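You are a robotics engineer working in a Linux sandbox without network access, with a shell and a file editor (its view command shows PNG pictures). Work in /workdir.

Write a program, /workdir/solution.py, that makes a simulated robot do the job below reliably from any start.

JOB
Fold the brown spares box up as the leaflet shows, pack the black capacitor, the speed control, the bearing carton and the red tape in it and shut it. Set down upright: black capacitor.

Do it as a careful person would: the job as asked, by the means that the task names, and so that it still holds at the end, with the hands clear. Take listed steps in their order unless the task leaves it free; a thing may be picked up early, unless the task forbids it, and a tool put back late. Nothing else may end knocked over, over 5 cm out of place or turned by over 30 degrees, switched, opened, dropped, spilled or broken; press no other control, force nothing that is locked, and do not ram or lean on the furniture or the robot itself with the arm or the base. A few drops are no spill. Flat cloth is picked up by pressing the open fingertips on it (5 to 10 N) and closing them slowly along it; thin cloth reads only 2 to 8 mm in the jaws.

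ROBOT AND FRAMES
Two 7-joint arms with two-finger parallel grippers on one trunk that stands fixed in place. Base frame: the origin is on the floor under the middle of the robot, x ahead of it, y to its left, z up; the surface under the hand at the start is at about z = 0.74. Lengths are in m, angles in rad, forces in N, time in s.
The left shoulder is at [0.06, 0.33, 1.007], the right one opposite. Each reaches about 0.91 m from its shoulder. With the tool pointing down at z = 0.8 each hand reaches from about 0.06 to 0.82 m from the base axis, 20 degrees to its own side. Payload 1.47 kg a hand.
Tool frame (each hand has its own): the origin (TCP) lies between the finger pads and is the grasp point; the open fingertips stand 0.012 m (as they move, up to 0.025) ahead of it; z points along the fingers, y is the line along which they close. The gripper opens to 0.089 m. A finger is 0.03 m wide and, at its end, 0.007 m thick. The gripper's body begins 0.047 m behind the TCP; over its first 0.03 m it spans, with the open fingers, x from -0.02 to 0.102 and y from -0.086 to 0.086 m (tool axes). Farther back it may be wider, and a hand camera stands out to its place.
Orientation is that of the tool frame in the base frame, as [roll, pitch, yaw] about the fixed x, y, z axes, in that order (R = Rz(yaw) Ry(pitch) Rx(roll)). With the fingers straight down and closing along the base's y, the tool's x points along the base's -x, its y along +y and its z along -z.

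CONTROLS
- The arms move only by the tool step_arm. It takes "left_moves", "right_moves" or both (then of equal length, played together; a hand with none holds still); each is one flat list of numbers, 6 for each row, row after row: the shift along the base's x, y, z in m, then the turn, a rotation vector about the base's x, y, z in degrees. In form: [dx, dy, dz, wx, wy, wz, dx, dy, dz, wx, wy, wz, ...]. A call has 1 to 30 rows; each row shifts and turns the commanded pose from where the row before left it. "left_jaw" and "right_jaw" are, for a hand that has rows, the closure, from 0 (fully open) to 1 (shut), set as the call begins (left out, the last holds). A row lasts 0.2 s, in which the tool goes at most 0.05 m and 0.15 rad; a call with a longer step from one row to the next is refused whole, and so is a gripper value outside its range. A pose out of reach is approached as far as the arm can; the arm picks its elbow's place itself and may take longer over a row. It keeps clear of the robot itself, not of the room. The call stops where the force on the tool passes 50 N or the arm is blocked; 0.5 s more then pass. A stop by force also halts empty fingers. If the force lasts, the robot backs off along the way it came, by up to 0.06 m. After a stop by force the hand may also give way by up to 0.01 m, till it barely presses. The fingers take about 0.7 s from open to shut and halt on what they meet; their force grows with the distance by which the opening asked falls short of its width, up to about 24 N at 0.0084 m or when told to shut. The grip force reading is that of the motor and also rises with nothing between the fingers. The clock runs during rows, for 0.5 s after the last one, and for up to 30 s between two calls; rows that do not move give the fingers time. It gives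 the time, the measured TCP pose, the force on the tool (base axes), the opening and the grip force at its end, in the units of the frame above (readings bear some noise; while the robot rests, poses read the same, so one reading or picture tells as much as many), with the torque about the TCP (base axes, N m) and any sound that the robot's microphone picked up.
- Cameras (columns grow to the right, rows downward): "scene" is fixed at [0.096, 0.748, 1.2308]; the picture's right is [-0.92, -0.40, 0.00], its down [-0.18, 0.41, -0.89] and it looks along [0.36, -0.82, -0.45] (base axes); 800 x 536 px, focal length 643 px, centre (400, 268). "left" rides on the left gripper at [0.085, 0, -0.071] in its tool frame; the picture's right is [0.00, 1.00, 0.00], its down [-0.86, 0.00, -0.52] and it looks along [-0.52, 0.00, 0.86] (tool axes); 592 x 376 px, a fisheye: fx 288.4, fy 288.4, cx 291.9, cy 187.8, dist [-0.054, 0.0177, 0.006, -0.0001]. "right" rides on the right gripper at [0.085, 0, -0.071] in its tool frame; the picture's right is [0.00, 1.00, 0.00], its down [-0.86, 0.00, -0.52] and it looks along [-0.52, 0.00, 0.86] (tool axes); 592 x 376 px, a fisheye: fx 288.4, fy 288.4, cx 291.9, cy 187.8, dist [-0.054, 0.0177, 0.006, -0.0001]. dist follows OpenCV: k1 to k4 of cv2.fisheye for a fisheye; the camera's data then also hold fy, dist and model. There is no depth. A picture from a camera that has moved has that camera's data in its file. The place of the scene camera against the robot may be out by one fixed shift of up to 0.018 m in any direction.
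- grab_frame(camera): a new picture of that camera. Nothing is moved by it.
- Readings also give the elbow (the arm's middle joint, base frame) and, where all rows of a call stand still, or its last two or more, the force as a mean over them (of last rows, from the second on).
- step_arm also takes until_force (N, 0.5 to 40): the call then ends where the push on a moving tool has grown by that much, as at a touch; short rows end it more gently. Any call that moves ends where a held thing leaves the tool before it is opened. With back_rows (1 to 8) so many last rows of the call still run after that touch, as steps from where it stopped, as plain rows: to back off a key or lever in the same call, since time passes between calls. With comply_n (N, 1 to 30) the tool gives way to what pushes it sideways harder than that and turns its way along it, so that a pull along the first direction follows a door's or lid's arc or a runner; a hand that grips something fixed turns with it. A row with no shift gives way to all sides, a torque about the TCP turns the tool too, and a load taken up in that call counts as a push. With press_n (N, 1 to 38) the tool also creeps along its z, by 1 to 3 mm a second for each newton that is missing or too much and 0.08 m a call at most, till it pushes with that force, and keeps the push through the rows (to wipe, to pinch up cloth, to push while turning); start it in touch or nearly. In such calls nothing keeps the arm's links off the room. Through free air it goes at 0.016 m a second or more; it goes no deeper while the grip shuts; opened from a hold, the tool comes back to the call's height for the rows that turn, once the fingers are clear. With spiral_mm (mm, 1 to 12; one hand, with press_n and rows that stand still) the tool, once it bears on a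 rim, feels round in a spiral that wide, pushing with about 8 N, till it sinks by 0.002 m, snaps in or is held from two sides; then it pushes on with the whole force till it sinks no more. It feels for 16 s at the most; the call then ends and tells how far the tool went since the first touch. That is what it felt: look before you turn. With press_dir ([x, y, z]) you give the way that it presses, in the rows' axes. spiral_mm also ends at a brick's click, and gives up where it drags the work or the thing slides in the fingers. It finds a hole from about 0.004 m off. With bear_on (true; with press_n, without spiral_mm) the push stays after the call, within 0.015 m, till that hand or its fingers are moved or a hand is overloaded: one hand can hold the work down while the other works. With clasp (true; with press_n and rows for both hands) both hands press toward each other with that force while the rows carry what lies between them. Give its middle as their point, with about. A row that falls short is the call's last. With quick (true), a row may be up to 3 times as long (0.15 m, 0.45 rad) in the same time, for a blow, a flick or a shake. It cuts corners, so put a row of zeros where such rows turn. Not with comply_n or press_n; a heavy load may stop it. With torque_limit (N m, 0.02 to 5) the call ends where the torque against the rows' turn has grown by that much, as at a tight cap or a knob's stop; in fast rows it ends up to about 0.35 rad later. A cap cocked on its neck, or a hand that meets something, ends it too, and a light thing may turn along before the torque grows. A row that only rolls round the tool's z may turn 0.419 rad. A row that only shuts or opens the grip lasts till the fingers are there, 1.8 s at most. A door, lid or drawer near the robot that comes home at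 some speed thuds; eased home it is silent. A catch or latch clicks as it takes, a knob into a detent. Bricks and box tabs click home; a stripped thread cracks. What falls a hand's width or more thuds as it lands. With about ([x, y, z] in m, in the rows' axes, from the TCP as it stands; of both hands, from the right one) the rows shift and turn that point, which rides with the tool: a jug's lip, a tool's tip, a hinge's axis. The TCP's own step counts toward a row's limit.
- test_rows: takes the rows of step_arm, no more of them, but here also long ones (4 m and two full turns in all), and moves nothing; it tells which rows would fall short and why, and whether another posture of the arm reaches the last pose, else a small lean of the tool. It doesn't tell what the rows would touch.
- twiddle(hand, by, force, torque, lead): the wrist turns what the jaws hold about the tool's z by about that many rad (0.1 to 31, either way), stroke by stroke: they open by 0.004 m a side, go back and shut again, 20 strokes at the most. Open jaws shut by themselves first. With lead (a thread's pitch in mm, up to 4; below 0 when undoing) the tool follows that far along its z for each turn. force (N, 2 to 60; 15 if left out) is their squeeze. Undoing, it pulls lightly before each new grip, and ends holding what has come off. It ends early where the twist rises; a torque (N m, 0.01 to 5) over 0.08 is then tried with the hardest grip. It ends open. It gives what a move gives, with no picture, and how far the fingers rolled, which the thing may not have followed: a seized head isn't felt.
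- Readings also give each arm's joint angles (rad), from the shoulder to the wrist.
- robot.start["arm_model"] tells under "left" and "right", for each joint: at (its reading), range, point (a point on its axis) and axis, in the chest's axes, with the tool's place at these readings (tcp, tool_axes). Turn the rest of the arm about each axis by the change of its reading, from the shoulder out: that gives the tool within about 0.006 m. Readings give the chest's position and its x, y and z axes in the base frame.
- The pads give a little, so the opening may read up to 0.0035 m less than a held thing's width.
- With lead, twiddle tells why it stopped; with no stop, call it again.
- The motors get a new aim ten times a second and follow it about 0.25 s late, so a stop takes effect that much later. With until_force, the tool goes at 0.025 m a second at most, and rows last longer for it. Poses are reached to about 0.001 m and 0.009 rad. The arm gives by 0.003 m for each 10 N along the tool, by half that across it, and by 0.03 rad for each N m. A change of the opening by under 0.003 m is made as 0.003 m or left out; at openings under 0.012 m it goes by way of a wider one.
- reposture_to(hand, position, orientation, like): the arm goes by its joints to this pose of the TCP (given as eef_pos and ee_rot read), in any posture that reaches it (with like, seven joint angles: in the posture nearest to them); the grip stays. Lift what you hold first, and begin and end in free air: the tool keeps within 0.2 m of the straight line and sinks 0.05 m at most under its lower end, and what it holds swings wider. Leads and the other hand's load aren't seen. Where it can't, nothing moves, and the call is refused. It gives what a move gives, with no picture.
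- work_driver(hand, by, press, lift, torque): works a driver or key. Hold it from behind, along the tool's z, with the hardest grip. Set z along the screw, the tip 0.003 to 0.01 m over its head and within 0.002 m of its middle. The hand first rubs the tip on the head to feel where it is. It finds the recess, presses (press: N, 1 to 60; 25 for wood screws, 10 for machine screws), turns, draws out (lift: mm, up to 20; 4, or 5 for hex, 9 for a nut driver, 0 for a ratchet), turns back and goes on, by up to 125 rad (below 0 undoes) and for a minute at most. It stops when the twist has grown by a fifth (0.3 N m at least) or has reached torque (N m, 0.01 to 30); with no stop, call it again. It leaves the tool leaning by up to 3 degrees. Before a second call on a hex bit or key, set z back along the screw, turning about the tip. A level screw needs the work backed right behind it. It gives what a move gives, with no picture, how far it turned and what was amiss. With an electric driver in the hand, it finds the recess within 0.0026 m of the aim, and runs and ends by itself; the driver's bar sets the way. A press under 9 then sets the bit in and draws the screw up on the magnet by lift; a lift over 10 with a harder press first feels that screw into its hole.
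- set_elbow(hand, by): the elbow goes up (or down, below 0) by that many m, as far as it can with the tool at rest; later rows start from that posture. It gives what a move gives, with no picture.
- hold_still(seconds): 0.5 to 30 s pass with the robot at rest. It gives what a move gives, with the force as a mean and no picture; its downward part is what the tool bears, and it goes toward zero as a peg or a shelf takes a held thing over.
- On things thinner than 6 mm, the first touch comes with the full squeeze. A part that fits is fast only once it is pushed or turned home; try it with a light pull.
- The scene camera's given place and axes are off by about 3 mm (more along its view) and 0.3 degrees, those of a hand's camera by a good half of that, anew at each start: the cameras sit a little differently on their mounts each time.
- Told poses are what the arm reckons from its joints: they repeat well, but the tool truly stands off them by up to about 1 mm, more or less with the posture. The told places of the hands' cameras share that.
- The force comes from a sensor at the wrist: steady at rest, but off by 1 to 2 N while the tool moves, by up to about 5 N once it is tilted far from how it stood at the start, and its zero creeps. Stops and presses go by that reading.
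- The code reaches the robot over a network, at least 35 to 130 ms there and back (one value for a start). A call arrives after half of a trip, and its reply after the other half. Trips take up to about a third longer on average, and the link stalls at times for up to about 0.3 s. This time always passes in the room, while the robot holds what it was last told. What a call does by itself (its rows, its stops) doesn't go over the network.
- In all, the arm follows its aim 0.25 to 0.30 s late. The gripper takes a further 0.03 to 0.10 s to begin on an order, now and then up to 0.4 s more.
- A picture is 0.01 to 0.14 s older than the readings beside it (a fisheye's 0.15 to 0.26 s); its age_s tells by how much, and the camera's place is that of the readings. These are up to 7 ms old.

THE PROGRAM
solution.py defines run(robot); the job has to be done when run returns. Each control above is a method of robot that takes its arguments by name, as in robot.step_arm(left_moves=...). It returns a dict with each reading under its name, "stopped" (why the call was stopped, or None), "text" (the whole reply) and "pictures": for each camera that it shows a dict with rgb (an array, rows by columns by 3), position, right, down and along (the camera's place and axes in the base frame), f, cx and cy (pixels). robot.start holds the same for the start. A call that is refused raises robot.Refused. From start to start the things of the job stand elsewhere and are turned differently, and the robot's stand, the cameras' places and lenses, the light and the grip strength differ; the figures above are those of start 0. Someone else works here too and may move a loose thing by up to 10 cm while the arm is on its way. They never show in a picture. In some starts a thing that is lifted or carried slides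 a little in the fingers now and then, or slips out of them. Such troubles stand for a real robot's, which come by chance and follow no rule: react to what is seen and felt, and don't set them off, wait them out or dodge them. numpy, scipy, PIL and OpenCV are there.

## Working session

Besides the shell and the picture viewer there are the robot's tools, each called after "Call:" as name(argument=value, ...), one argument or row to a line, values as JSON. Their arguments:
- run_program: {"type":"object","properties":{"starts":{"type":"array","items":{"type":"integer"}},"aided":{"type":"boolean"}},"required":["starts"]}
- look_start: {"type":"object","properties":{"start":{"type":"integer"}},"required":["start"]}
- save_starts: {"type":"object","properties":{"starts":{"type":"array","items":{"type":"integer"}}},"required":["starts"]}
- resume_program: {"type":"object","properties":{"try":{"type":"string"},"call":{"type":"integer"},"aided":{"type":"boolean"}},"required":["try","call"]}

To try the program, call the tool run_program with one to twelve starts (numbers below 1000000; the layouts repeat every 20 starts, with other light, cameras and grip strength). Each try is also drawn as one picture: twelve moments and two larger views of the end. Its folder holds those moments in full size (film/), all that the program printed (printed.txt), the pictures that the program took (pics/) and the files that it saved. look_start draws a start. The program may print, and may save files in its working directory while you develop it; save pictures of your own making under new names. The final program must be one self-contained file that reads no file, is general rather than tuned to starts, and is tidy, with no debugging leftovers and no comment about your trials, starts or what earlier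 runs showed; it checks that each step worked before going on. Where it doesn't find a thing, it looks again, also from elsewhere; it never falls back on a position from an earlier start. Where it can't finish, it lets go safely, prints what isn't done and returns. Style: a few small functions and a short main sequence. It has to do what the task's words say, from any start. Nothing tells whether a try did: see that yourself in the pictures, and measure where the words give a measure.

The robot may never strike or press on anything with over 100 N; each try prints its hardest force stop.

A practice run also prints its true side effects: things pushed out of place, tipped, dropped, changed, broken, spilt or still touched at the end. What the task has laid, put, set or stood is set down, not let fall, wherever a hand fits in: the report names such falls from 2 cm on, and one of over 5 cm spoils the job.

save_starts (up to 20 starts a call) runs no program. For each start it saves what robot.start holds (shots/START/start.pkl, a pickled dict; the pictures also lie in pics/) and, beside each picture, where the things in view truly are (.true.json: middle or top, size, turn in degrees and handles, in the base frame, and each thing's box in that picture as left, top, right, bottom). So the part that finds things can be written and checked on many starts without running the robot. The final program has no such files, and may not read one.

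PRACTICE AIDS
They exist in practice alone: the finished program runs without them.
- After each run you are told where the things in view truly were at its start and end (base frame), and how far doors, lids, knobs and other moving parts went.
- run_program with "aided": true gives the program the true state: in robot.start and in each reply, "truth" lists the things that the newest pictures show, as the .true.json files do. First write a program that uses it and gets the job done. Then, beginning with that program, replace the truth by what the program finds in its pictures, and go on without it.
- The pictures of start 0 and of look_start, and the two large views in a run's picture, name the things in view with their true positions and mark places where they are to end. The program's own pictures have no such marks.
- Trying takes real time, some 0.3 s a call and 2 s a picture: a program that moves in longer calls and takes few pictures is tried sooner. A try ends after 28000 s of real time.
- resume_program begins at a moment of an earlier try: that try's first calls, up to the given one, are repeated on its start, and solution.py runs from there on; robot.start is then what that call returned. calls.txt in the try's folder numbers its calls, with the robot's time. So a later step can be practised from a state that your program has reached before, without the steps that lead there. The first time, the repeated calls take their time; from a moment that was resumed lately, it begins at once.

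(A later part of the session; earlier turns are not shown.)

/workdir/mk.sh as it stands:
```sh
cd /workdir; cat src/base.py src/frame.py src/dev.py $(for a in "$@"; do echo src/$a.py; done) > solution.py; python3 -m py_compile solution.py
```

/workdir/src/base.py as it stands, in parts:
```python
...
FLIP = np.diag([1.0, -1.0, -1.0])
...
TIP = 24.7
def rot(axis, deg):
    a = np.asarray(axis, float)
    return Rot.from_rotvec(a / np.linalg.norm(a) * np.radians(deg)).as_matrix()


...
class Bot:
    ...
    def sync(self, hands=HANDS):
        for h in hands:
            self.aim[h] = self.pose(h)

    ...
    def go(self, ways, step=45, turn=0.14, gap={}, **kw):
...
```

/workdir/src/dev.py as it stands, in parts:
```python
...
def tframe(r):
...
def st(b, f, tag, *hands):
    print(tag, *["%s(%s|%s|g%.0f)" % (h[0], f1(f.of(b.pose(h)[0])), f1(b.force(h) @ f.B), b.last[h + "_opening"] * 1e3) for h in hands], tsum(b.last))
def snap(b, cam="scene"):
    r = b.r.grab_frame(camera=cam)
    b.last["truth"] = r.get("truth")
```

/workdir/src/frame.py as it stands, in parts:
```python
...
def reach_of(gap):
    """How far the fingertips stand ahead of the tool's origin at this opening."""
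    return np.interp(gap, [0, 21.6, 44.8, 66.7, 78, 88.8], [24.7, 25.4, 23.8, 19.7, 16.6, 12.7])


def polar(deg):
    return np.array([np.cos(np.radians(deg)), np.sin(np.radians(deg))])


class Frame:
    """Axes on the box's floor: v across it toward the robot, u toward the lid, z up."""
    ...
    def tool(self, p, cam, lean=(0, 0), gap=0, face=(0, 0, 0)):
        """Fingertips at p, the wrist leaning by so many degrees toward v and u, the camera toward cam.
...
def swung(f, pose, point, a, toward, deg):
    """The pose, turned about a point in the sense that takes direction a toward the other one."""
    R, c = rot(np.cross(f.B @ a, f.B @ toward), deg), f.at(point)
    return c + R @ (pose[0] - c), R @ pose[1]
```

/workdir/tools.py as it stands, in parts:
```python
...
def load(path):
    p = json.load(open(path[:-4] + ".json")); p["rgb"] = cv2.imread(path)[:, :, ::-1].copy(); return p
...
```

```bash
cd /workdir && cat src/t6.py src/t7.py src/t8.py src/t9.py; head -20 src/t4.py
```

```text
V, U = np.array([1., 0]), np.array([0., 1])
def wait(b, s):
    b.last = b.r.hold_still(seconds=s)
def sides(b):
    f = tframe(b.last)
    P = lambda v, z, lean=35, u=10: f.tool([v, u, z], -U, (lean, 22), face=(-6, 0, 0))
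    b.go(dict(left=[f.tool([-163, 62, 15], -V, gap=89), f.tool([-122, 0, 12], -V, (-5, 0), gap=89)], right=P(165, 60)), gap=dict(right=0))
    hold_down(b, "left", f.tool([-122, 0, 4], -V, (-5, 0), gap=89), 22)
    arc = lambda a: P(*(polar(a) * 240 + (-114, -18)))
    b.go(dict(right=[P(165, -18), P(126, -18)] + [arc(a) for a in np.linspace(8, 48, 6)]), step=15)
    wait(b, 6)
    st(b, f, "tilt", "right")
    b.go(dict(right=[arc(x) for x in np.linspace(48, 0, 5)] + [P(165, -18)]), step=25)
    b.go(dict(left=f.tool([-122, 0, 45], -V, (-5, 0), gap=89)), step=8)
    st(b, f, "down", "right")
    f = tframe(b.last)
    b.go(dict(left=[f.tool([-35, 0, 45], -V, gap=89), f.tool([-35, 0, 12], -V, gap=89)]))
    hold_down(b, "left", f.tool([-35, 0, 2.6], -V, gap=89), 25)
    path = [(139, -15), (130, -3), (122, 8), (112, 18), (100, 27, 30), (90, 33, 25), (78, 30, 20), (70, 22, 20), (66, 15, 20)]
    b.go(dict(right=[P(*p) for p in path]), step=6)
    wait(b, 10)
    st(b, f, "near", "right")
    b.go(dict(right=[P(85, 40, 20), P(125, 50, 20), P(125, 75, 20)]), step=15)
    st(b, f, "off", "right")
    f = tframe(b.last)
    Q = lambda v, z: f.tool([v - 15, 0, z + 2.5], -V, (0, -25))
    b.go(dict(left=[f.tool([-35, 0, 60], -V, gap=89), Q(-150, 60)]))
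    b.go(dict(left=[Q(-150, 60), Q(-150, 20)], right=[P(40, 75, 10), P(40, 15, 10)]), gap=dict(left=0))
    hold_down(b, "right", P(40, 8, 10), 25)
    b.sync(["left"])
    path = [(-150, 4)] + [(-96.5 - 47 * polar(a)[0] + 5, 47 * polar(a)[1] - 14) for a in (23, 35, 50, 70, 90)]
    b.go(dict(left=[Q(*p) for p in path[:2]]), step=6)
    st(b, f, "far", "left")
    for p in path[2:]:
        b.go(dict(left=Q(*p)), step=6)
        st(b, f, "far", "left")
    b.go(dict(left=[Q(*p) for p in ((-78, 30), (-70, 22), (-66, 15))]), step=6)
    wait(b, 10)
    st(b, f, "far", "left")
    b.go(dict(left=[Q(-85, 40), Q(-115, 50), Q(-115, 75)]), step=15)
    b.go(dict(right=P(40, 75, 10)))
    st(b, f, "off", "left")
def ears(b):
    for hand, other, e in (("left", "right", -1), ("right", "left", 1)):
        f = tframe(b.last)
        H = lambda z: f.tool([0, -e * 50, z], -U, (0, -e * 20), gap=89)
        E = lambda s, a, n, z, gap=60: f.tool([s * (100 - n), e * (78 - a), z], -U, (0, e * 10), gap=gap)
        b.go({other: H(80), hand: E(1, -45, -58, 80)}, gap={hand: 60, other: 89})
        b.go({other: H(15)})
        hold_down(b, other, H(7.5), 15)
        for s in (1, -1):
            b.go({hand: [E(s, -45, -58, 75), E(s, -45, -58, 24)] + [E(s, a, n - 33, 24) for a, n in ((-42, 15), (-25, 38), (0, 42), (17, 36))]}, step=[45, 25, 12, 12, 12, 12])
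            st(b, f, "ear", hand)
            b.go({hand: [E(s, 19, 2, 24, 8)] * 1}, step=1, gap={hand: 8})
            st(b, f, "sq", hand)
            b.go({hand: [E(s, 19, 2, 25, 30), E(s, 19, 2, 75, 60)]}, step=[1, 15], gap={hand: 60})
            st(b, f, "off", hand)
        b.go({other: H(80)})
def run(robot):
    b = Bot(robot)
    sides(b)
    snap(b)
    ears(b)
    snap(b)
V, U = np.array([1., 0]), np.array([0., 1])
def wait(b, s):
    b.last = b.r.hold_still(seconds=s)
def sides(b):
    f = tframe(b.last)
    P = lambda v, z, lean=35, u=10: f.tool([v, u, z], -U, (lean, 22), face=(-6, 0, 0))
    b.go(dict(left=[f.tool([-163, 62, 15], -V, gap=89), f.tool([-122, 0, 12], -V, (-5, 0), gap=89)], right=P(165, 60)), gap=dict(right=0))
    hold_down(b, "left", f.tool([-122, 0, 4], -V, (-5, 0), gap=89), 22)
    arc = lambda a: P(*(polar(a) * 240 + (-114, -18)))
    b.go(dict(right=[P(165, -18), P(126, -18)] + [arc(a) for a in np.linspace(8, 48, 6)]), step=15)
    wait(b, 6)
    st(b, f, "tilt", "right")
    b.go(dict(right=[arc(x) for x in np.linspace(48, 0, 5)] + [P(165, -18)]), step=25)
    b.go(dict(left=f.tool([-122, 0, 45], -V, (-5, 0), gap=89)), step=8)
    st(b, f, "down", "right")
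    f = tframe(b.last)
    b.go(dict(left=[f.tool([-35, 0, 45], -V, gap=89), f.tool([-35, 0, 12], -V, gap=89)]))
    hold_down(b, "left", f.tool([-35, 0, 2.6], -V, gap=89), 25)
    path = [(139, -15), (130, -3), (122, 8), (112, 18), (100, 27, 30), (90, 33, 25), (78, 30, 20), (70, 22, 20), (66, 15, 20)]
    b.go(dict(right=[P(*p) for p in path]), step=6)
    wait(b, 10)
    st(b, f, "near", "right")
    b.go(dict(right=[P(85, 40, 20), P(125, 50, 20), P(125, 75, 20)]), step=15)
    st(b, f, "off", "right")
    f = tframe(b.last)
    Q = lambda v, z: f.tool([v - 15, 0, z + 2.5], -V, (0, -25))
    b.go(dict(left=[f.tool([-35, 0, 60], -V, gap=89), Q(-150, 60)]))
    b.go(dict(left=[Q(-150, 60), Q(-150, 20)], right=[P(40, 75, 10), P(40, 15, 10)]), gap=dict(left=0))
    hold_down(b, "right", P(40, 8, 10), 25)
    b.sync(["left"])
    path = [(-150, 4)] + [(-96.5 - 47 * polar(a)[0] + 5, 47 * polar(a)[1] - 14) for a in (23, 35, 50, 70, 90)]
    b.go(dict(left=[Q(*p) for p in path[:2]]), step=6)
    st(b, f, "far", "left")
    for p in path[2:]:
        b.go(dict(left=Q(*p)), step=6)
        st(b, f, "far", "left")
    b.go(dict(left=[Q(*p) for p in ((-78, 30), (-70, 22), (-66, 15))]), step=6)
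    wait(b, 10)
    st(b, f, "far", "left")
    b.go(dict(left=[Q(-85, 40), Q(-115, 50), Q(-115, 75)]), step=15)
    b.go(dict(right=P(40, 75, 10)))
    st(b, f, "off", "left")
def ears(b):
    for hand, other, e in (("left", "right", -1), ("right", "left", 1)):
        f = tframe(b.last)
        H = lambda z: f.tool([0, -e * 50, z], -U, (0, -e * 20), gap=89)
        E = lambda s, a, n, z, gap=60: f.tool([s * (100 - n), e * (78 - a), z], -U, (0, e * 10), gap=gap)
        b.go({other: H(80), hand: E(1, -45, -58, 80)}, gap={hand: 60, other: 89})
        b.go({other: H(15)})
        hold_down(b, other, H(7.5), 15)
        for s in (1, -1):
            b.go({hand: [E(s, -45, -58, 75), E(s, -45, -58, 24)] + [E(s, a, n - 33, 24) for a, n in ((-42, 15), (-25, 38), (0, 42), (17, 36))]}, step=[45, 25, 12, 12, 12, 12])
            st(b, f, "ear", hand)
            b.go({hand: [E(s, 19, 2, 24, 8)] * 1}, step=1, gap={hand: 8})
            st(b, f, "sq", hand)
            b.go({hand: [E(s, 19, 2, 25, 30), E(s, 19, 2, 75, 60)]}, step=[1, 15], gap={hand: 60})
            st(b, f, "off", hand)
        b.go({other: H(80)})

def back_ears(b):
    hand, other, e = "right", "left", 1
    f = tframe(b.last)
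    H = lambda z: f.tool([0, -e * 50, z], -U, (0, -e * 20), gap=89)
    E = lambda s, a, n, z, gap=60: f.tool([s * (100 - n), e * (78 - a), z], -U, (0, e * 10), gap=gap)
    for s in (1, -1):
        b.go({hand: [E(s, -40, -70, 75), E(s, -40, -70, 24)] + [E(s, a, n - 33, 24) for a, n in ((-42, 15), (-25, 38), (0, 42), (17, 36))]}, step=[45, 25, 12, 12, 12, 12])
        b.go({hand: [E(s, 19, 3, 22, 8)]}, step=.5, gap={hand: 8})
        st(b, f, "sq", hand)
        b.go({hand: [E(s, 19, 34, 24), E(s, 19, 34, 75, 60)]}, step=[12, 15], gap={hand: 60})
    b.go({other: H(80)})
    st(b, f, "off")
def front_crease(b):
    f = tframe(b.last)
    K = lambda z, gap=0: f.tool([96.5, 0, z], -U, (0, 20), gap=gap)
    F = lambda w, z, lean=45, v=65: f.tool([v, -81.5 - w, z], -V, (0, -lean), face=(0, 6, 0))
    b.go(dict(left=[f.tool([0, -180, 90], -U, (0, -20)), F(125, 70)]), gap=dict(left=0))
    b.go(dict(left=F(125, 30), right=[K(75, 40), K(25, 40)]), gap=dict(right=40))
    b.sync()
    b.go(dict(left=F(120, 11), right=K(25)), step=4, gap=dict(right=0))
    b.go(dict(right=K(55)), step=10)
    st(b, f, "tip", "right")
    b.go(dict(left=F(88, 11)), step=10)
    st(b, f, "under", "left", "right")
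    b.go(dict(left=[F(86, 18), F(84, 25)], right=[K(25), K(17)]), step=6)
    st(b, f, "down", "left", "right")
    b.go(dict(left=[F(*(polar(a) * 86)) for a in (30, 45, 60, 75, 88)]), step=8)
    st(b, f, "up", "left", "right")
    b.go(dict(left=[F(*(polar(a) * 86)) for a in (70, 50, 30)] + [F(115, 30, v=0)]), step=20)
    b.go(dict(right=K(25)), step=4)
    b.go(dict(right=[K(26), K(75, 40)]), step=[.3, 20], gap=dict(right=40))
    st(b, f, "off")
def front(b):
    f = tframe(b.last)
    H = lambda z: f.tool([0, 40, z], -V, (0, 35))
    F = lambda w, z, lean, gap=0: f.tool([0, -81.5 - w, z], -V, (0, -lean), gap=gap, face=(0, gap / 2 + 6, 0))
    b.go(dict(right=[H(90), H(15)]), gap=dict(right=0))
    hold_down(b, "right", H(6), 22)
    b.go(dict(left=[F(*(polar(a) * 86), 45 - a / 5) for a in (20, 35, 50, 65, 78, 90)]), step=12)
    st(b, f, "up", "left")
    for a in (130, 170):
        b.go(dict(left=[F(*(polar(x) * 39 + (0, 50)), max(0, 25 - (x - 90) / 3)) for x in (a - 25, a - 12, a)]), step=8)
        st(b, f, a, "left")
    b.go(dict(left=F(-36, 33, 0)), step=6)
    wait(b, 4)
    st(b, f, "pre", "left")
    snap(b, "left")
    b.go(dict(left=F(-32, 53, 0)), step=6)
    b.go(dict(left=F(-40, 54, 0, 40)), gap=dict(left=40))
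    st(b, f, "open", "left")
    snap(b, "left")
    for z in (30, 15):
        b.go(dict(left=F(-42, z, 0, 40)), step=5)
        st(b, f, z, "left")
    snap(b, "left")
    b.go(dict(left=f.tool([0, -78.2, 15], -V, gap=9)), step=6, gap=dict(left=0))
    st(b, f, "sq", "left")
    snap(b, "left")
    b.go(dict(left=[f.tool([0, -78.2, 16], -V, gap=9), f.tool([0, -78.2, 80], -V, gap=9)]), step=[.3, 20], gap=dict(left=40))
    st(b, f, "off", "left")
    snap(b, "left")
def run(robot):
    b = Bot(robot)
    back_ears(b)
    front_crease(b)
    snap(b)
    front(b)
    snap(b)
V, U = np.array([1., 0]), np.array([0., 1])
def wait(b, s):
    b.last = b.r.hold_still(seconds=s)
def jaw(b, h, g, rows=1):
    b.go({h: [b.aim[h]] * rows}, gap={h: g})
def latch(b, f):
    G = lambda u, z, lean=0: f.tool([0, u, z], -V, (0, lean), gap=9)
    def rep(t):
        st(b, f, t + " %.1f" % b.last["left_finger_force"], "left")
    b.go(dict(left=G(-73, 6)), step=6, gap=dict(left=26)); rep("half")
    b.go(dict(left=[G(-77, 9), G(-82, 13, -8)]), step=2, gap=dict(left=0)); rep("sq")
    for i in range(4):
        if b.last["left_opening"] < .011: break
        b.go(dict(left=[G(-76, 10), G(-86, 14, -10)]), step=2); rep("wiggle")
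    b.go(dict(left=[G(-78, 12), G(-78, 70)]), step=[2, 20], gap=dict(left=30)); rep("open")
    b.go(dict(left=[G(-78, 69), G(-74, 56, 0), G(-74, 41, 0)]), step=[.5, 10, 4], gap=dict(left=0)); rep("press")
    b.go(dict(left=G(-78, 65)), step=10); rep("off")
    b.go(dict(left=[G(-78, 64), G(-78, 22)]), step=[.5, 15], gap=dict(left=30))
    b.sync(["left"])
    b.go(dict(left=G(-78, 22)), step=.5, gap=dict(left=0)); rep("hold")
    b.go(dict(right=f.tool([0, 60, 90], -V, (0, 35))))
    print([k for k in b.last if not k.startswith(("left", "right"))])
def lid(b, f):
    pitch = lambda pose, a: swung(f, pose, (0, -82.6, 0), Y, Z, a)
    raised = lambda pose, a, c: pitch(swung(f, pose, (0, 81.6, 1.3), Y, Z, c), a)
    G = lambda a, dz=0: pitch(f.tool([0, -78, 22 + dz], -V, gap=9), a)
    def along(v, u, slant=0, gap=0):
        z = -f.B @ np.r_[polar(90 - slant), 0]
        x = -f.B @ np.r_[polar(-slant), 0]
        return f.at([v, u, 1.3]), np.c_[x, np.cross(z, x), z]
    W = lambda s, u: along(s * 116, u, 15 * (s > 0))
    twist = lambda pose, s, d: swung(f, pose, (s * 91.8, 0, 1.3), s * X, Z, d)
    b.go(dict(right=[f.tool([0, 250, 200], -V, (0, 35)), raised(W(-1, 345), 33, 0)]), gap=dict(right=60))
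    b.go(dict(left=[G(a, -4) for a in (10, 20, 35)]), turn=.08)
    for s in (-1, 1):
        b.go(dict(right=[raised(W(s, 345), 33, 0), raised(W(s, 243), 33, 0)]), step=[45, 25])
        jaw(b, "right", 0, 1)
        b.go(dict(right=[raised(twist(W(s, 243), s, d), 33, 0) for d in (20, 45, 68)]), step=15)
        st(b, f, "twist", "right")
        b.go(dict(right=[raised(twist(W(s, 245), s, 45), 33, 0), raised(twist(W(s, 290), s, 25), 33, 0), raised(W(s, 345), 33, 0)]), gap=dict(right=60))
    FL = lambda u, d, a, c: raised(swung(f, along(0, u), (0, 282.6, 1.3), Y, Z, d), a, c)
    b.go(dict(right=[FL(345, 0, 33, 0), FL(299, 0, 33, 0)]), step=[45, 20])
    jaw(b, "right", 0, 1)
    st(b, f, "flap", "right")
    steps = [(25, 12), (12, 30), (0, 50), (0, 70), (0, 90)]
    b.go(dict(left=[G(a, -4) for a, c in steps], right=[FL(299, 0, a, c) for a, c in steps]), step=25, turn=.12)
    b.go(dict(right=[FL(299, 90 - c, 0, c) for c in (75, 60, 45, 30, 15, 0)]), step=25)
    st(b, f, "flat", "left", "right")
    H = lambda z: f.tool([0, 188, z], U, (0, -35))
    b.go(dict(left=[G(0, -3), G(0, 90)]), step=[.5, 25], gap=dict(left=50))
    b.go(dict(left=[f.tool([0, 100, 140], U, (0, -35)), H(50), H(20)]), gap=dict(left=0))
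    hold_down(b, "left", H(11), 22)
    st(b, f, "held", "left", "right")
def flaps(b, f):
    b.go(dict(right=[b.aim["right"], f.tool([0, 283, 60], -V)]), step=20, gap=dict(right=60))
    path = [(52, 55), (52, 4)] + [(40 * polar(a)[0] - 5, 40 * polar(a)[1] - 13) for a in (27, 45, 65, 90)] + [(-16, 26), (-25, 18), (-29, 8), (-30, 0)]
    K = lambda d, z: f.tool([0, 282.6 + d + 15, z], U)
    b.go(dict(right=K(35, 55)), gap=dict(right=0))
    b.go(dict(right=[K(35, 15)] + [K(*p) for p in path[3:]]), step=8)
    wait(b, 12)
    st(b, f, "flap", "right")
    b.go(dict(right=[K(-22, 30), K(-5, 55)]), step=15)
    for s in (1, -1):
        K = lambda d, z: f.tool([s * (91.8 + d + 6), 218, z + 4], U, (s * 8 * (d > 0), 15))
        b.go(dict(right=[K(*p) for p in path]), step=[45, 25] + [8] * 8)
        wait(b, 1)
        st(b, f, "wing", "right")
        b.go(dict(right=[K(-22, 30), K(-5, 55)]), step=15)
    b.go(dict(left=[f.tool([0, 185, 30], U, (0, -35)), f.tool([0, 100, 140], U, (0, -35)), f.tool([0, -78, 100], -V)], right=[K(-5, 60), K(0, 130), f.tool([0, 330, 120], -V, (0, 45))]), step=[8, 40, 45])
    st(b, f, "free")
    snap(b)
def close(b):
    f = tframe(b.last)
    G = lambda a, dz=0: swung(f, f.tool([0, -78, 22 + dz], -V, gap=9), (0, -82.6, 0), Y, Z, a)
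    K = lambda u, z, lean: f.tool([0, u, z], -V, (0, lean), face=(0, -6, 0))
    b.go(dict(left=[G(0, 60), G(0)], right=K(320, 70, 45)), step=25, gap=dict(left=50))
    jaw(b, "left", 0)
    b.go(dict(left=[G(8, -3), G(15, -3)]))
    b.go(dict(right=K(255, 70, 45)), step=20)
    b.go(dict(left=[G(10, -3), G(0, -4)], right=[K(*(polar(a) * 186 + (83, 1)), 45) for a in (30, 45, 60, 75, 90)]), step=25)
    b.go(dict(right=K(*(polar(105) * 138 + (83, 50)), 35)), step=25)
    wait(b, 4)
    st(b, f, "up", "right")
    b.go(dict(left=[G(0, -3), G(0, 45)]), step=[.5, 25], gap=dict(left=30))
    b.go(dict(left=[f.tool([0, -110, 65], -V, (0, -35)), f.tool([0, -95, 20], -V, (0, -35)), f.tool([0, -89, 15], -V, (0, -35))]), gap=dict(left=0))
    for a in (130, 150, 160, 168, 175, 180, 184):
        b.go(dict(right=[K(*(polar(x) * 138 + (81.6, 50.6 + 3)), 15) for x in (a - 4, a)]), step=10)
        st(b, f, a, "right")
    snap(b)
    b.go(dict(right=K(-40, 150, 15), left=f.tool([0, -130, 100], -V, (0, -35))), step=15)
    st(b, f, "off")
    wait(b, 10)
    b.go(dict(left=f.tool([150, -130, 250], -V)))
    snap(b)
    st(b, f, "end")
def run(robot):
    b = Bot(robot)
    f = Frame(472, 158, -91)
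    lid(b, f)
    flaps(b, f)
    close(b)
V, U = np.array([1., 0]), np.array([0., 1])
def wait(b, s):
    b.last = b.r.hold_still(seconds=s)
def jaw(b, h, g, rows=1):
    b.go({h: [b.aim[h]] * rows}, gap={h: g})
def latch(b, f):
    G = lambda u, z, lean=0: f.tool([0, u, z], -V, (0, lean), gap=9)
    def rep(t):
        st(b, f, t + " %.1f" % b.last["left_finger_force"], "left")
    b.go(dict(left=G(-73, 6)), step=6, gap=dict(left=26)); rep("half")
    b.go(dict(left=[G(-77, 9), G(-82, 13, -8)]), step=2, gap=dict(left=0)); rep("sq")
    for i in range(4):
        if b.last["left_opening"] < .011: break
        b.go(dict(left=[G(-76, 10), G(-86, 14, -10)]), step=2); rep("wiggle")
    b.go(dict(left=[G(-78, 12), G(-78, 70)]), step=[2, 20], gap=dict(left=30)); rep("open")
    b.go(dict(left=[G(-78, 69), G(-74, 56, 0), G(-74, 41, 0)]), step=[.5, 10, 4], gap=dict(left=0)); rep("press")
    b.go(dict(left=G(-78, 65)), step=10); rep("off")
    b.go(dict(left=[G(-78, 64), G(-78, 22)]), step=[.5, 15], gap=dict(left=30))
    b.sync(["left"])
    b.go(dict(left=G(-78, 22)), step=.5, gap=dict(left=0)); rep("hold")
    b.go(dict(right=f.tool([0, 60, 90], -V, (0, 35))))
    print([k for k in b.last if not k.startswith(("left", "right"))])
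def lid(b, f):
    pitch = lambda pose, a: swung(f, pose, (0, -82.6, 0), Y, Z, a)
    raised = lambda pose, a, c: pitch(swung(f, pose, (0, 81.6, 1.3), Y, Z, c), a)
    G = lambda a, dz=0: pitch(f.tool([0, -78, 22 + dz], -V, gap=9), a)
    def along(v, u, slant=0, gap=0):
        z = -f.B @ np.r_[polar(90 - slant), 0]
        x = -f.B @ np.r_[polar(-slant), 0]
        return f.at([v, u, 1.3]), np.c_[x, np.cross(z, x), z]
    W = lambda s, u: along(s * 116, u, 15 * (s > 0))
    twist = lambda pose, s, d: swung(f, pose, (s * 91.8, 0, 1.3), s * X, Z, d)
    b.go(dict(right=[f.tool([0, 250, 200], -V, (0, 35)), raised(W(-1, 345), 33, 0)]), gap=dict(right=60))
    b.go(dict(left=[G(a, -4) for a in (10, 20, 35)]), turn=.08)
    for s in (-1, 1):
        b.go(dict(right=[raised(W(s, 345), 33, 0), raised(W(s, 243), 33, 0)]), step=[45, 25])
        jaw(b, "right", 0, 1)
        b.go(dict(right=[raised(twist(W(s, 243), s, d), 33, 0) for d in (20, 45, 68)]), step=15)
        st(b, f, "twist", "right")
        b.go(dict(right=[raised(twist(W(s, 245), s, 45), 33, 0), raised(twist(W(s, 290), s, 25), 33, 0), raised(W(s, 345), 33, 0)]), gap=dict(right=60))
    FL = lambda u, d, a, c: raised(swung(f, along(0, u), (0, 282.6, 1.3), Y, Z, d), a, c)
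    b.go(dict(right=[FL(345, 0, 33, 0), FL(299, 0, 33, 0)]), step=[45, 20])
    jaw(b, "right", 0, 1)
    st(b, f, "flap", "right")
    steps = [(25, 12), (12, 30), (0, 50), (0, 70), (0, 90)]
    b.go(dict(left=[G(a, -4) for a, c in steps], right=[FL(299, 0, a, c) for a, c in steps]), step=25, turn=.12)
    b.go(dict(right=[FL(299, 90 - c, 0, c) for c in (75, 60, 45, 30, 15, 0)]), step=25)
    st(b, f, "flat", "left", "right")
    H = lambda z: f.tool([0, 188, z], U, (0, -35))
    b.go(dict(left=[G(0, -3), G(0, 90)]), step=[.5, 25], gap=dict(left=50))
    b.go(dict(left=[f.tool([0, 100, 140], U, (0, -35)), H(50), H(20)]), gap=dict(left=0))
    hold_down(b, "left", H(11), 22)
    st(b, f, "held", "left", "right")
def flaps(b, f):
    b.go(dict(right=[b.aim["right"], f.tool([0, 283, 60], -V)]), step=20, gap=dict(right=60))
    path = [(52, 55), (52, 4)] + [(40 * polar(a)[0] - 5, 40 * polar(a)[1] - 13) for a in (27, 45, 65, 90)] + [(-16, 26), (-25, 18), (-29, 8), (-30, 0)]
    K = lambda d, z: f.tool([0, 282.6 + d + 15, z], U)
    b.go(dict(right=K(35, 55)), gap=dict(right=0))
    b.go(dict(right=[K(35, 15)] + [K(*p) for p in path[3:8]]), step=8)
    wait(b, 3)
    st(b, f, "flap", "right")
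    b.go(dict(right=[K(-22, 30), K(-5, 55)]), step=15)
    for s in (1, -1):
        K = lambda d, z: f.tool([s * (91.8 + d + 6), 218, z + 4], U, (s * 8 * (d > 0), 15))
        b.go(dict(right=[K(*p) for p in path]), step=[45, 25] + [8] * 8)
        wait(b, 1)
        st(b, f, "wing", "right")
        b.go(dict(right=[K(-22, 30), K(-5, 55)]), step=15)
    b.go(dict(left=[f.tool([0, 185, 30], U, (0, -35)), f.tool([0, 100, 140], U, (0, -35)), f.tool([0, -78, 100], -V)], right=[K(-5, 60), K(0, 130), f.tool([0, 330, 120], -V, (0, 45))]), step=[8, 40, 45])
    st(b, f, "free")
    snap(b)
def close(b):
    f = tframe(b.last)
    G = lambda a, dz=0: swung(f, f.tool([0, -78, 22 + dz], -V, gap=9), (0, -82.6, 0), Y, Z, a)
    K = lambda u, z, lean: f.tool([0, u, z], -V, (0, lean), face=(0, -6, 0))
    b.go(dict(left=[G(0, 60), G(0)], right=K(320, 70, 45)), step=25, gap=dict(left=50))
    jaw(b, "left", 0)
    b.go(dict(left=[G(8, -3), G(15, -3)]))
    b.go(dict(right=K(255, 70, 45)), step=20)
    b.go(dict(left=[G(10, -3), G(0, -4)], right=[K(*(polar(a) * 186 + (83, 1)), 45) for a in (30, 45, 60, 75, 90)]), step=25)
    b.go(dict(right=K(*(polar(105) * 138 + (83, 50)), 35)), step=25)
    wait(b, 4)
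    st(b, f, "up", "right")
    b.go(dict(right=[K(*(polar(a) * 186 + (83, 1)), 45) for a in (90, 70, 50, 38)]), step=25)
    b.go(dict(left=[G(0, -2), G(0, 45)]), step=[.5, 25], gap=dict(left=30))
    f = tframe(b.last)
    S = lambda z: f.tool([0, -88, z], -U)
    b.go(dict(left=[S(70), S(60)]), gap=dict(left=0))
    hold_down(b, "left", S(52), 12)
    b.go(dict(right=[K(*(polar(a) * 186 + (83, 1)), 45) for a in (45, 60, 75, 90)]), step=25)
    for a in (110, 130, 145, 155, 165, 175, 180, 184):
        b.go(dict(right=[K(*(polar(x) * 120 + (81.6, 50.6 + 3)), 35) for x in (a - 4, a)]), step=10)
        st(b, f, a, "left", "right")
    snap(b, "right")
    wait(b, 12)
    b.go(dict(right=K(-20, 190, 35)), step=10)
    st(b, f, "off")
    b.go(dict(left=[S(80), f.tool([150, -130, 250], -U)]), step=[8, 45])
    for i in range(3):
        wait(b, 5)
        st(b, f, "end")
    snap(b)
def run(robot):
    b = Bot(robot)
    f = Frame(475, 158, -91)
    flaps(b, f)
    close(b)
V, U = np.array([1., 0]), np.array([0., 1])
def run(robot):
    b = Bot(robot)
    f = tframe(robot.start)
    edge = 378
    g = Frame(edge + 100, f.o[1], -90)
    b.go(dict(left=[f.tool([-170, 62, 60], -V, (12, 0), gap=89), f.tool([-170, 62, 10], -V, (12, 0), gap=89)]))
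    b.sync()
    b.go(dict(left=[f.tool([-168, 62, 2.3], -V, (12, 0), gap=89), f.tool([-155, 62, 2.3], -V, (12, 0), gap=89), g.tool([-190, 62, 2.3], -V, (12, 0), gap=89), g.tool([-158, 62, 2.3], -V, (12, 0), gap=89)]), step=6)
    st(b, g, "pushed", "left")
    f = tframe(b.last)
    P = lambda v, z, lean=35, u=0: f.tool([v, u, z], -U, (lean, 20), face=(-6, 0, 0))
    b.go(dict(left=[f.tool([-163, 62, 15], -V, gap=89), f.tool([-122, 0, 12], -V, (-10, 0), gap=89)], right=P(165, 60)), gap=dict(right=0))
    hold_down(b, "left", f.tool([-122, 0, 5], -V, (-10, 0), gap=89), 20)
    b.go(dict(right=[P(165, -18), P(126, -18)]), step=15)
    arc = lambda a, m: P(*(polar(a) * 240 + (-96.5, 0) + np.array([-17.5, -18]) * m))
    for a in (15, 30, 46):
        b.go(dict(right=[arc(x, 1) for x in np.linspace(a - 10, a, 3)]), step=10)
        st(b, f, a, "right")
    snap(b)
```

```bash
cd /workdir && cat runs/034_start3/calls.txt | tail -60 | cut -c1-150; cat runs/034_start3/printed.txt | tail -40; ls v; python3 -c "
import json
d=json.load(open('shots/3/pics/000_left.true.json'))
for t in (d if isinstance(d,list) else d.get('things',d)): print({k:v for k,v in t.items() if k!='box'})
" | cut -c1-330
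```

```text
87 205.8 s step_arm
88 208.8 s step_arm
89 211.4 s step_arm
90 213.2 s step_arm
91 215.4 s step_arm
92 218.0 s step_arm
93 220.6 s step_arm
94 224.2 s step_arm
95 225.6 s step_arm
96 228.6 s step_arm
97 231.4 s step_arm
98 233.4 s step_arm
99 234.6 s step_arm
100 237.9 s step_arm
101 242.2 s step_arm
102 244.8 s step_arm
103 249.3 s step_arm
104 251.2 s step_arm
105 252.9 s step_arm
106 255.9 s step_arm
107 259.7 s step_arm
108 263.3 s hold_still
109 264.7 s step_arm
110 270.3 s step_arm
111 271.8 s hold_still
112 273.8 s step_arm
113 279.8 s step_arm
114 281.3 s hold_still
115 283.1 s step_arm
116 288.3 s step_arm
117 288.3 s grab_frame
118 290.1 s step_arm
119 291.3 s step_arm
120 292.3 s step_arm
121 293.7 s step_arm
122 296.3 s step_arm
123 297.3 s step_arm
124 301.9 s hold_still
125 304.4 s step_arm
126 306.9 s step_arm
127 310.1 s step_arm
128 311.2 s step_arm
129 312.0 s step_arm
130 314.0 s step_arm
131 315.6 s step_arm
132 317.2 s step_arm
133 318.6 s step_arm
134 319.8 s step_arm
135 321.0 s step_arm
136 322.2 s step_arm
137 323.2 s step_arm
138 324.2 s step_arm
139 324.2 s grab_frame
140 336.8 s hold_still
141 340.4 s step_arm
142 343.1 s step_arm
143 348.7 s hold_still
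144 354.2 s hold_still
145 359.8 s hold_still
146 359.8 s grab_frame
flap r(-0.0,272.1,19.5|1.0,3.1,2.1|g0) BW 5 FL 146 IW 98 LBE 93 LID 0 LS 89 LW 31 RBE 92 RS 89 RW 31 WT 81 box 475,158,748 179 t5
wing r(70.2,217.2,8.8|8.6,1.0,13.0|g0) FL 83 RW 172 WT 82
wing r(-67.8,217.5,9.5|2.4,1.3,8.6|g0) LW 172 RW 95
free FW 90 LFE 90 box 475,159,741 179 t0
up r(-0.3,51.6,180.3|1.3,0.2,1.9|g0) BW 91 LID 12 LW 94 box 477,162,743 179 t1
 hold 1 [-1.3  0.4 13.5]
110 l(-0.4,-87.8,50.0|1.3,0.1,16.2|g0) r(0.1,45.2,163.7|0.4,0.4,2.2|g0) IW 94 LID 19 WT 85 box 479,161,742 179 t0
130 l(-1.1,-91.6,49.4|-3.4,-8.0,12.8|g0) r(-2.4,14.1,148.2|5.8,14.1,11.8|g0) FL 72 FW 89 IW 92 LID 34 WT 87 box 481,164,741 -180 t0
145 l(-0.0,-88.2,49.1|-0.3,-3.5,12.1|g0) r(0.8,-12.2,120.4|1.9,1.1,2.6|g0) BW 90 FL -56 FW 90 LID 55 RW 94 box 480,155,741 179 t0
155 l(0.4,-89.5,48.2|0.9,-3.1,12.9|g0) r(1.1,-23.2,101.4|2.2,0.4,2.6|g0) BW 91 FL -46 LID 65
165 l(0.4,-89.9,48.1|0.9,-3.8,13.0|g0) r(-0.5,-29.5,82.8|1.5,0.0,3.3|g0) FL -62 LID 75
175 l(0.4,-89.9,48.1|0.7,-3.7,12.8|g0) r(-0.8,-33.1,62.8|0.7,0.4,4.6|g0) FL -69 FW 89 LID 84
180 l(0.4,-89.9,48.2|0.8,-3.6,12.9|g0) r(0.2,-33.9,51.4|0.5,0.2,3.6|g0) BW 90 FL -76 LID 91
184 l(0.3,-89.9,48.2|0.3,-3.6,12.6|g0) r(0.5,-34.6,47.1|2.2,1.7,8.2|g0) BW 89 FL -78 LID 93 LS 90 RS 90
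off BW 88 FL -75 LID 95
end BW 76 FL -12 LID 59 box 479,146,741 180 t0
end 
end 
a.png
m0.png
m1.png
{'name': 'brown spares box', 'centre': [0.589, 0.152, 0.741], 'size': [0.193, 0.163, 0.003], 'yaw': 166.0, 'tilt': 0, 'foot_top_z': [0.74, 0.743]}
{'name': 'black capacitor', 'centre': [0.624, -0.295, 0.768], 'size': [0.047, 0.02, 0.032], 'yaw': -155.0, 'tilt': 0, 'foot_top_z': [0.752, 0.784]}
{'name': 'brown spares box inside', 'top': [0.588, 0.15, 0.743], 'size': [0.166, 0.126], 'yaw': 166.0}
{'name': 'speed control', 'centre': [0.58, -0.422, 0.77], 'size': [0.045, 0.045, 0.036], 'yaw': -166.0, 'tilt': 0, 'foot_top_z': [0.752, 0.788]}
{'name': 'bearing carton', 'centre': [0.659, -0.394, 0.764], 'size': [0.04, 0.04, 0.025], 'yaw': -152.0, 'tilt': 0, 'foot_top_z': [0.752, 0.777]}
{'name': 'red tape', 'centre': [0.546, -0.326, 0.761], 'size': [0.054, 0.054, 0.019], 'yaw': -160.0, 'tilt': 0, 'foot_top_z': [0.752, 0.771]}
{'name': 'brown spares box right back ear', 'centre': [0.446, 0.079, 0.741], 'handles': [[0.445, 0.059, 0.741]], 'moves': 'turns', 'axis': [-0.97, 0.25, 0.0], 'pivot': [0.452, 0.106, 0.741], 'now': 0.0, 'shut_open': [90.0, 0.0]}
{'name': 'brown spares box right side', 'centre': [0.472, 0.182, 0.741], 'moves': 'turns', 'axis': [0.25, 0.97, 0.0], 'pivot': [0.495, 0.176, 0.741], 'now': 0.0, 'shut_open': [90.0, 0.0]}
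{'name': 'brown spares box back wall', 'centre': [0.563, 0.049, 0.741], 'moves': 'turns', 'axis': [-0.97, 0.25, 0.0], 'pivot': [0.569, 0.073, 0.741], 'now': -0.0, 'shut_open': [90.0, 0.0]}
{'name': 'brown spares box right lid wing', 'centre': [0.43, -0.024, 0.741], 'handles': [[0.415, -0.031, 0.741]], 'moves': 'turns', 'axis': [0.25, 0.97, 0.0], 'pivot': [0.449, -0.026, 0.741], 'now': 0.0, 'shut_open': [90.0, 0.0]}
{'name': 'brown spares box right front ear', 'centre': [0.498, 0.286, 0.741], 'handles': [[0.508, 0.307, 0.741]], 'moves': 'turns', 'axis': [0.97, -0.25, 0.0], 'pivot': [0.491, 0.257, 0.741], 'now': -0.0, 'shut_open': [90.0, 0.0]}
{'name': 'brown spares box lid', 'centre': [0.538, -0.048, 0.741], 'moves': 'turns', 'axis': [-0.97, 0.25, 0.0], 'pivot': [0.557, 0.026, 0.741], 'now': 0.0, 'shut_open': [90.0, 0.0]}
{'name': 'brown spares box front wall', 'centre': [0.615, 0.254, 0.741], 'moves': 'turns', 'axis': [0.97, -0.25, 0.0], 'pivot': [0.609, 0.231, 0.741], 'now': -0.0, 'shut_open': [90.0, 0.0]}
{'name': 'brown spares box wall top', 'centre': [0.622, 0.281, 0.741], 'moves': 'turns', 'axis': [0.97, -0.25, 0.0], 'pivot': [0.621, 0.278, 0.741], 'now': -0.0, 'shut_open': [90.0, 0.0]}
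{'name': 'brown spares box left back ear', 'centre': [0.68, 0.02, 0.741], 'handles': [[0.665, 0.003, 0.741]], 'moves': 'turns', 'axis': [-0.97, 0.25, 0.0], 'pivot': [0.687, 0.046, 0.741], 'now': 0.0, 'shut_open': [90.0, 0.0]}
{'name': 'brown spares box left side', 'centre': [0.706, 0.122, 0.741], 'moves': 'turns', 'axis': [-0.25, -0.97, 0.0], 'pivot': [0.682, 0.128, 0.741], 'now': 0.0, 'shut_open': [90.0, 0.0]}
```

```bash
cd /workdir && cat runs/033_start3/printed.txt | tail -30; cat tools.py tile.py
```

```text
stop l(1.5,-92.2,4.6|0.2,0.1,-0.1|g89) BW 41 FL 103 FW 90 IW 97 LBE 93 LFE 90 LID 0 LS 89 LW 95 RBE 92 RS 89 RW 95 WT 82 box 476,158,741 179 t0
110 r(0.3,39.5,180.8|0.8,0.3,2.1|g0) BW 91 LID 16 box 476,158,747 179 t4
130 r(0.9,-2.6,156.9|1.1,0.4,2.1|g0) LID 37 box 476,157,747 179 t4
150 r(1.2,-32.6,120.9|1.3,0.4,1.5|g0) LID 58 box 476,157,748 179 t5
160 r(0.7,-43.2,99.3|0.9,-0.1,1.6|g0) LID 68 box 476,158,741 179 t0
168 r(0.7,-48.2,80.1|1.5,-0.4,2.0|g0) LID 77
175 r(0.9,-50.9,63.5|1.3,-0.1,1.9|g0) LID 84
180 r(1.0,-51.3,51.7|1.0,-0.7,2.4|g0) LBE 92 LID 90
184 r(0.6,-51.6,44.6|2.3,1.0,6.5|g0) FL 104 LID 92 LS 90 RS 90
off BW 51 FL 103 LBE 89 LID 55 RBE 89
end 
import numpy as np, cv2, json, pickle
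def project(pic, P):
    d = np.asarray(P, float) - np.asarray(pic["position"])
    x, y, z = d @ np.asarray(pic["right"]), d @ np.asarray(pic["down"]), d @ np.asarray(pic["along"])
    if pic.get("model") == "fisheye":
        r = np.hypot(x, y) + 1e-12
        t = np.arctan2(r, z); k = pic["dist"]; t2 = t * t
        s = t * (1 + t2 * (k[0] + t2 * (k[1] + t2 * (k[2] + t2 * k[3])))) / r
    else:
        s = 1 / np.maximum(z, 1e-6)
    return np.stack([pic["cx"] + pic["f"] * x * s, pic["cy"] + pic.get("fy", pic["f"]) * y * s], -1)
def load(path):
    p = json.load(open(path[:-4] + ".json")); p["rgb"] = cv2.imread(path)[:, :, ::-1].copy(); return p
def ortho(pic, o, ex, ey, us, vs):
    U, V = np.meshgrid(us, vs)
    uv = project(pic, o + U[..., None] * ex + V[..., None] * ey).astype(np.float32)
    return cv2.remap(pic["rgb"], uv[..., 0] - .5, uv[..., 1] - .5, cv2.INTER_CUBIC)
import sys,glob,cv2,numpy as np
run=sorted(glob.glob('runs/*'))[-1] if sys.argv[1]=='.' else glob.glob('runs/'+sys.argv[1]+'*')[0]
fs=sorted(glob.glob(run+'/pics/*'+(sys.argv[2] if len(sys.argv)>2 else '')+'.png'))
if len(sys.argv)>3: fs=eval('fs['+sys.argv[3]+']')
ims=[cv2.putText(cv2.resize(cv2.imread(f),(520,330),interpolation=cv2.INTER_AREA),f.split('/')[-1],(5,18),0,.5,(0,255,255)) for f in fs]
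n=3 if len(ims)>4 or len(ims)==3 else min(2,len(ims))
while len(ims)%n: ims.append(ims[0]*0)
cv2.imwrite('v/a.png',np.vstack([np.hstack(ims[i:i+n]) for i in range(0,len(ims),n)]))
```

```bash
cd /workdir && ls runs/002_start14 runs/002_start14/pics runs/003_start3/pics | head -50; python3 - <<'E'
import json,glob
seen={}
for f in glob.glob('shots/*/pics/*.true.json'):
    d=json.load(open(f))
    for t in (d if isinstance(d,list) else d.get('things',d)):
        if t['name'] not in seen: seen[t['name']]=t
for n,t in seen.items():
    if 'flap' in n or 'inner' in n or not n.startswith('brown'): print({k:v for k,v in t.items() if k!='box'})
E
```

```text
runs/002_start14:
calls.txt
film
film.png
pics
pics.pkl
printed.txt
solution.py

runs/002_start14/pics:
000_left.json
000_left.png
000_right.json
000_right.png
000_scene.json
000_scene.png
003_left.json
003_left.png
006_left.json
006_left.png
008_left.json
008_left.png
010_left.json
010_left.png
013_left.json
013_left.png
015_left.json
015_left.png
018_left.json
018_left.png
020_left.json
020_left.png
022_left.json
022_left.png
025_left.json
025_left.png

runs/003_start3/pics:
000_left.json
000_left.png
000_right.json
000_right.png
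000_scene.json
000_scene.png
{'name': 'black capacitor', 'centre': [0.624, -0.295, 0.768], 'size': [0.047, 0.02, 0.032], 'yaw': -155.0, 'tilt': 0, 'foot_top_z': [0.752, 0.784]}
{'name': 'speed control', 'centre': [0.58, -0.422, 0.77], 'size': [0.045, 0.045, 0.036], 'yaw': -166.0, 'tilt': 0, 'foot_top_z': [0.752, 0.788]}
{'name': 'bearing carton', 'centre': [0.659, -0.394, 0.764], 'size': [0.04, 0.04, 0.025], 'yaw': -152.0, 'tilt': 0, 'foot_top_z': [0.752, 0.777]}
{'name': 'red tape', 'centre': [0.546, -0.326, 0.761], 'size': [0.054, 0.054, 0.019], 'yaw': -160.0, 'tilt': 0, 'foot_top_z': [0.752, 0.771]}
{'name': 'brown spares box lid flap', 'centre': [0.395, -0.048, 0.741], 'handles': [[0.392, -0.06, 0.741]], 'moves': 'turns', 'axis': [-0.97, 0.23, 0.0], 'pivot': [0.399, -0.029, 0.741], 'now': 0.0, 'shut_open': [90.0, 0.0]}
{'name': 'spares board', 'centre': [0.636, -0.329, 0.746], 'size': [0.17, 0.2, 0.012], 'yaw': -35.0, 'tilt': 0, 'foot_top_z': [0.74, 0.752]}
{'name': 'brown spares box inner wall', 'centre': [0.535, 0.346, 0.741], 'handles': [[0.529, 0.36, 0.741]], 'moves': 'turns', 'axis': [0.91, 0.41, 0.0], 'pivot': [0.545, 0.324, 0.741], 'now': 0.0, 'shut_open': [90.0, 0.0]}
{'name': 'box leaflet', 'centre': [0.726, 0.054, 0.873], 'size': [0.42, 0.193, 0.265], 'yaw': -89.0, 'tilt': 0, 'foot_top_z': [0.74, 1.005]}
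```

```bash
cd /workdir && python3 - <<'E'
import json,glob
best=[]
for f in glob.glob('shots/*/pics/*.true.json'):
    d=json.load(open(f))
    for t in (d if isinstance(d,list) else d.get('things',d)):
        if t['name']=='box leaflet':
            k=[k for k in t if 'box' in k][0]
            b=t[k]; best.append(((b[2]-b[0])*(b[3]-b[1]),f,b))
best.sort(reverse=True)
for b in best[:6]: print(b)
E
python3 tile.py 002 left 1:4
```

```text
(65415, 'shots/14/pics/000_scene.true.json', [133, 68, 400, 313])
(52250, 'shots/14/pics/000_right.true.json', [345, 212, 595, 421])
(42340, 'shots/14/pics/000_left.true.json', [109, 207, 399, 353])
```

View /workdir/v/a.png

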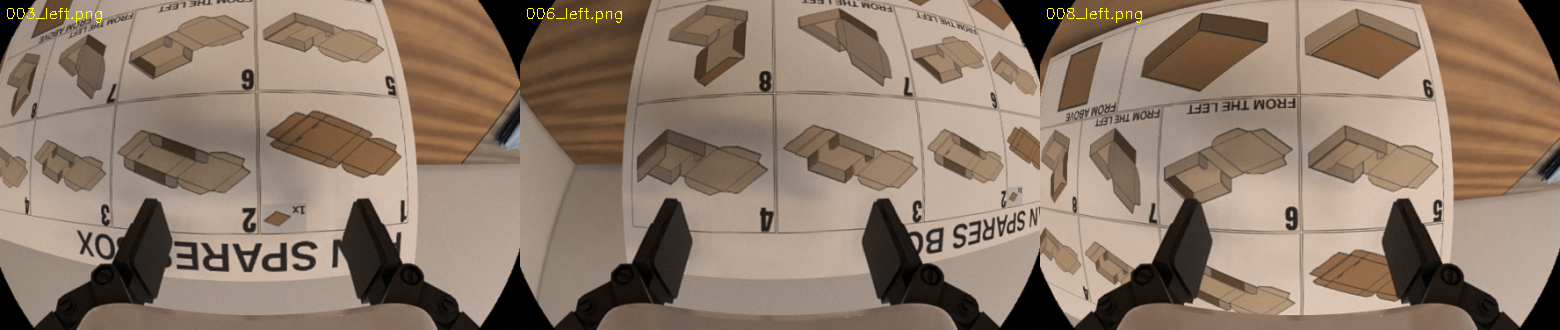

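```bash
cd /workdir
cat > src/t10.py <<'E'
V, U = np.array([1., 0]), np.array([0., 1])
def wait(b, s):
    b.last = b.r.hold_still(seconds=s)
def jaw(b, h, g, rows=1):
    b.go({h: [b.aim[h]] * rows}, gap={h: g})
def flaps(b, f):
    b.go(dict(right=[b.aim["right"], f.tool([0, 283, 60], -V)]), step=20, gap=dict(right=60))
    path = [(40 * polar(a)[0] - 5, 40 * polar(a)[1] - 13) for a in (45, 65, 90)] + [(-16, 26), (-25, 18), (-29, 8), (-30, 2)]
    K = lambda d, z: f.tool([0, 282.6 + d + 15, z], U)
    b.go(dict(right=K(35, 55)), gap=dict(right=0))
    b.go(dict(right=[K(35, 15)] + [K(*p) for p in path]), step=8)
    st(b, f, "flap", "right")
    b.go(dict(right=[K(-22, 30), K(-5, 55)]), step=15)
    b.go(dict(left=[f.tool([0, 185, 30], U, (0, -35)), f.tool([0, 100, 140], U, (0, -35)), f.tool([0, -78, 100], -V)], right=[K(-5, 60), K(0, 130), f.tool([0, 330, 120], -V, (0, 45))]), step=[8, 40, 45])
    st(b, f, "free")
    snap(b)
    f = tframe(b.last)
    G = lambda a, dz=0: swung(f, f.tool([0, -78, 22 + dz], -V, gap=9), (0, -82.6, 0), Y, Z, a)
    K = lambda u, z, lean: f.tool([0, u, z], -V, (0, lean), face=(0, -6, 0))
    b.go(dict(left=[G(0, 60), G(0)], right=K(320, 70, 45)), step=25, gap=dict(left=50))
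    jaw(b, "left", 0)
    b.go(dict(left=[G(8, -3), G(15, -3)]))
    b.go(dict(right=K(255, 70, 45)), step=20)
    b.go(dict(left=[G(10, -3), G(0, -4)], right=[K(*(polar(a) * 186 + (83, 1)), 45) for a in (30, 45, 60, 75, 90)]), step=25)
    st(b, f, "up", "right")
    b.go(dict(right=[K(*(polar(a) * 186 + (83, 1)), 45) for a in (70, 50, 30)] + [K(310, 110, 45), K(310, 220, 0)]), step=35)
    b.go(dict(left=[G(0, -2), G(0, 45), f.tool([0, -200, 180], -V)]), step=[.5, 25, 45], gap=dict(left=30))
    st(b, f, "open")
def pack(b):
    snap(b)
    f = tframe(b.last)
    D = lambda p, a, g=0: (np.array(p, float) + Z * (reach_of(g) - TIP), rot(Z, a) @ FLIP)
    b.go(dict(right=D([600, -350, 940], 0)), gap=dict(right=89))
    snap(b, "right")
    T = {t["name"]: t for t in b.last["truth"]}
    for n, w, spot in (("speed control", 45, (-42, 34)), ("red tape", 54, (42, 30)), ("bearing carton", 40, (-42, -26)), ("black capacitor", 20, (42, -28))):
        t = T[n]
        p = np.array(t["centre"]) * 1e3
        a = (t["yaw"] + 90) % 180 - 90
        b.go(dict(right=[D([*p[:2], 940], a), D([*p[:2], 820], a)]), gap=dict(right=w + 26))
        snap(b, "right")
        b.sync()
        b.go(dict(right=D([*p[:2], 756], a, w)), step=20)
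        jaw(b, "right", 0)
        b.go(dict(right=D([*p[:2], 950], a, w)))
        wait(b, 1)
        print(n, b.last["right_opening"], b.last["right_contact_force"], b.last["right_finger_force"])
        snap(b, "right")
        b.go(dict(right=[f.tool([*spot, 210], -U, gap=w), f.tool([*spot, 22], -U, gap=w)]))
        b.sync()
        b.go(dict(right=f.tool([*spot, 2], -U, gap=w)), step=4, until_force=3)
        st(b, f, "set", "right")
        b.go(dict(right=[b.aim["right"]] * 3 + [f.tool([*spot, 210], -U)]), gap=dict(right=w + 14))
    snap(b, "right")
    snap(b)
    st(b, f, "packed")
def run(robot):
    b = Bot(robot)
    f = Frame(475, 158, -91)
    flaps(b, f)
    pack(b)
E
sh mk.sh t10
```

```text
(no output)
```

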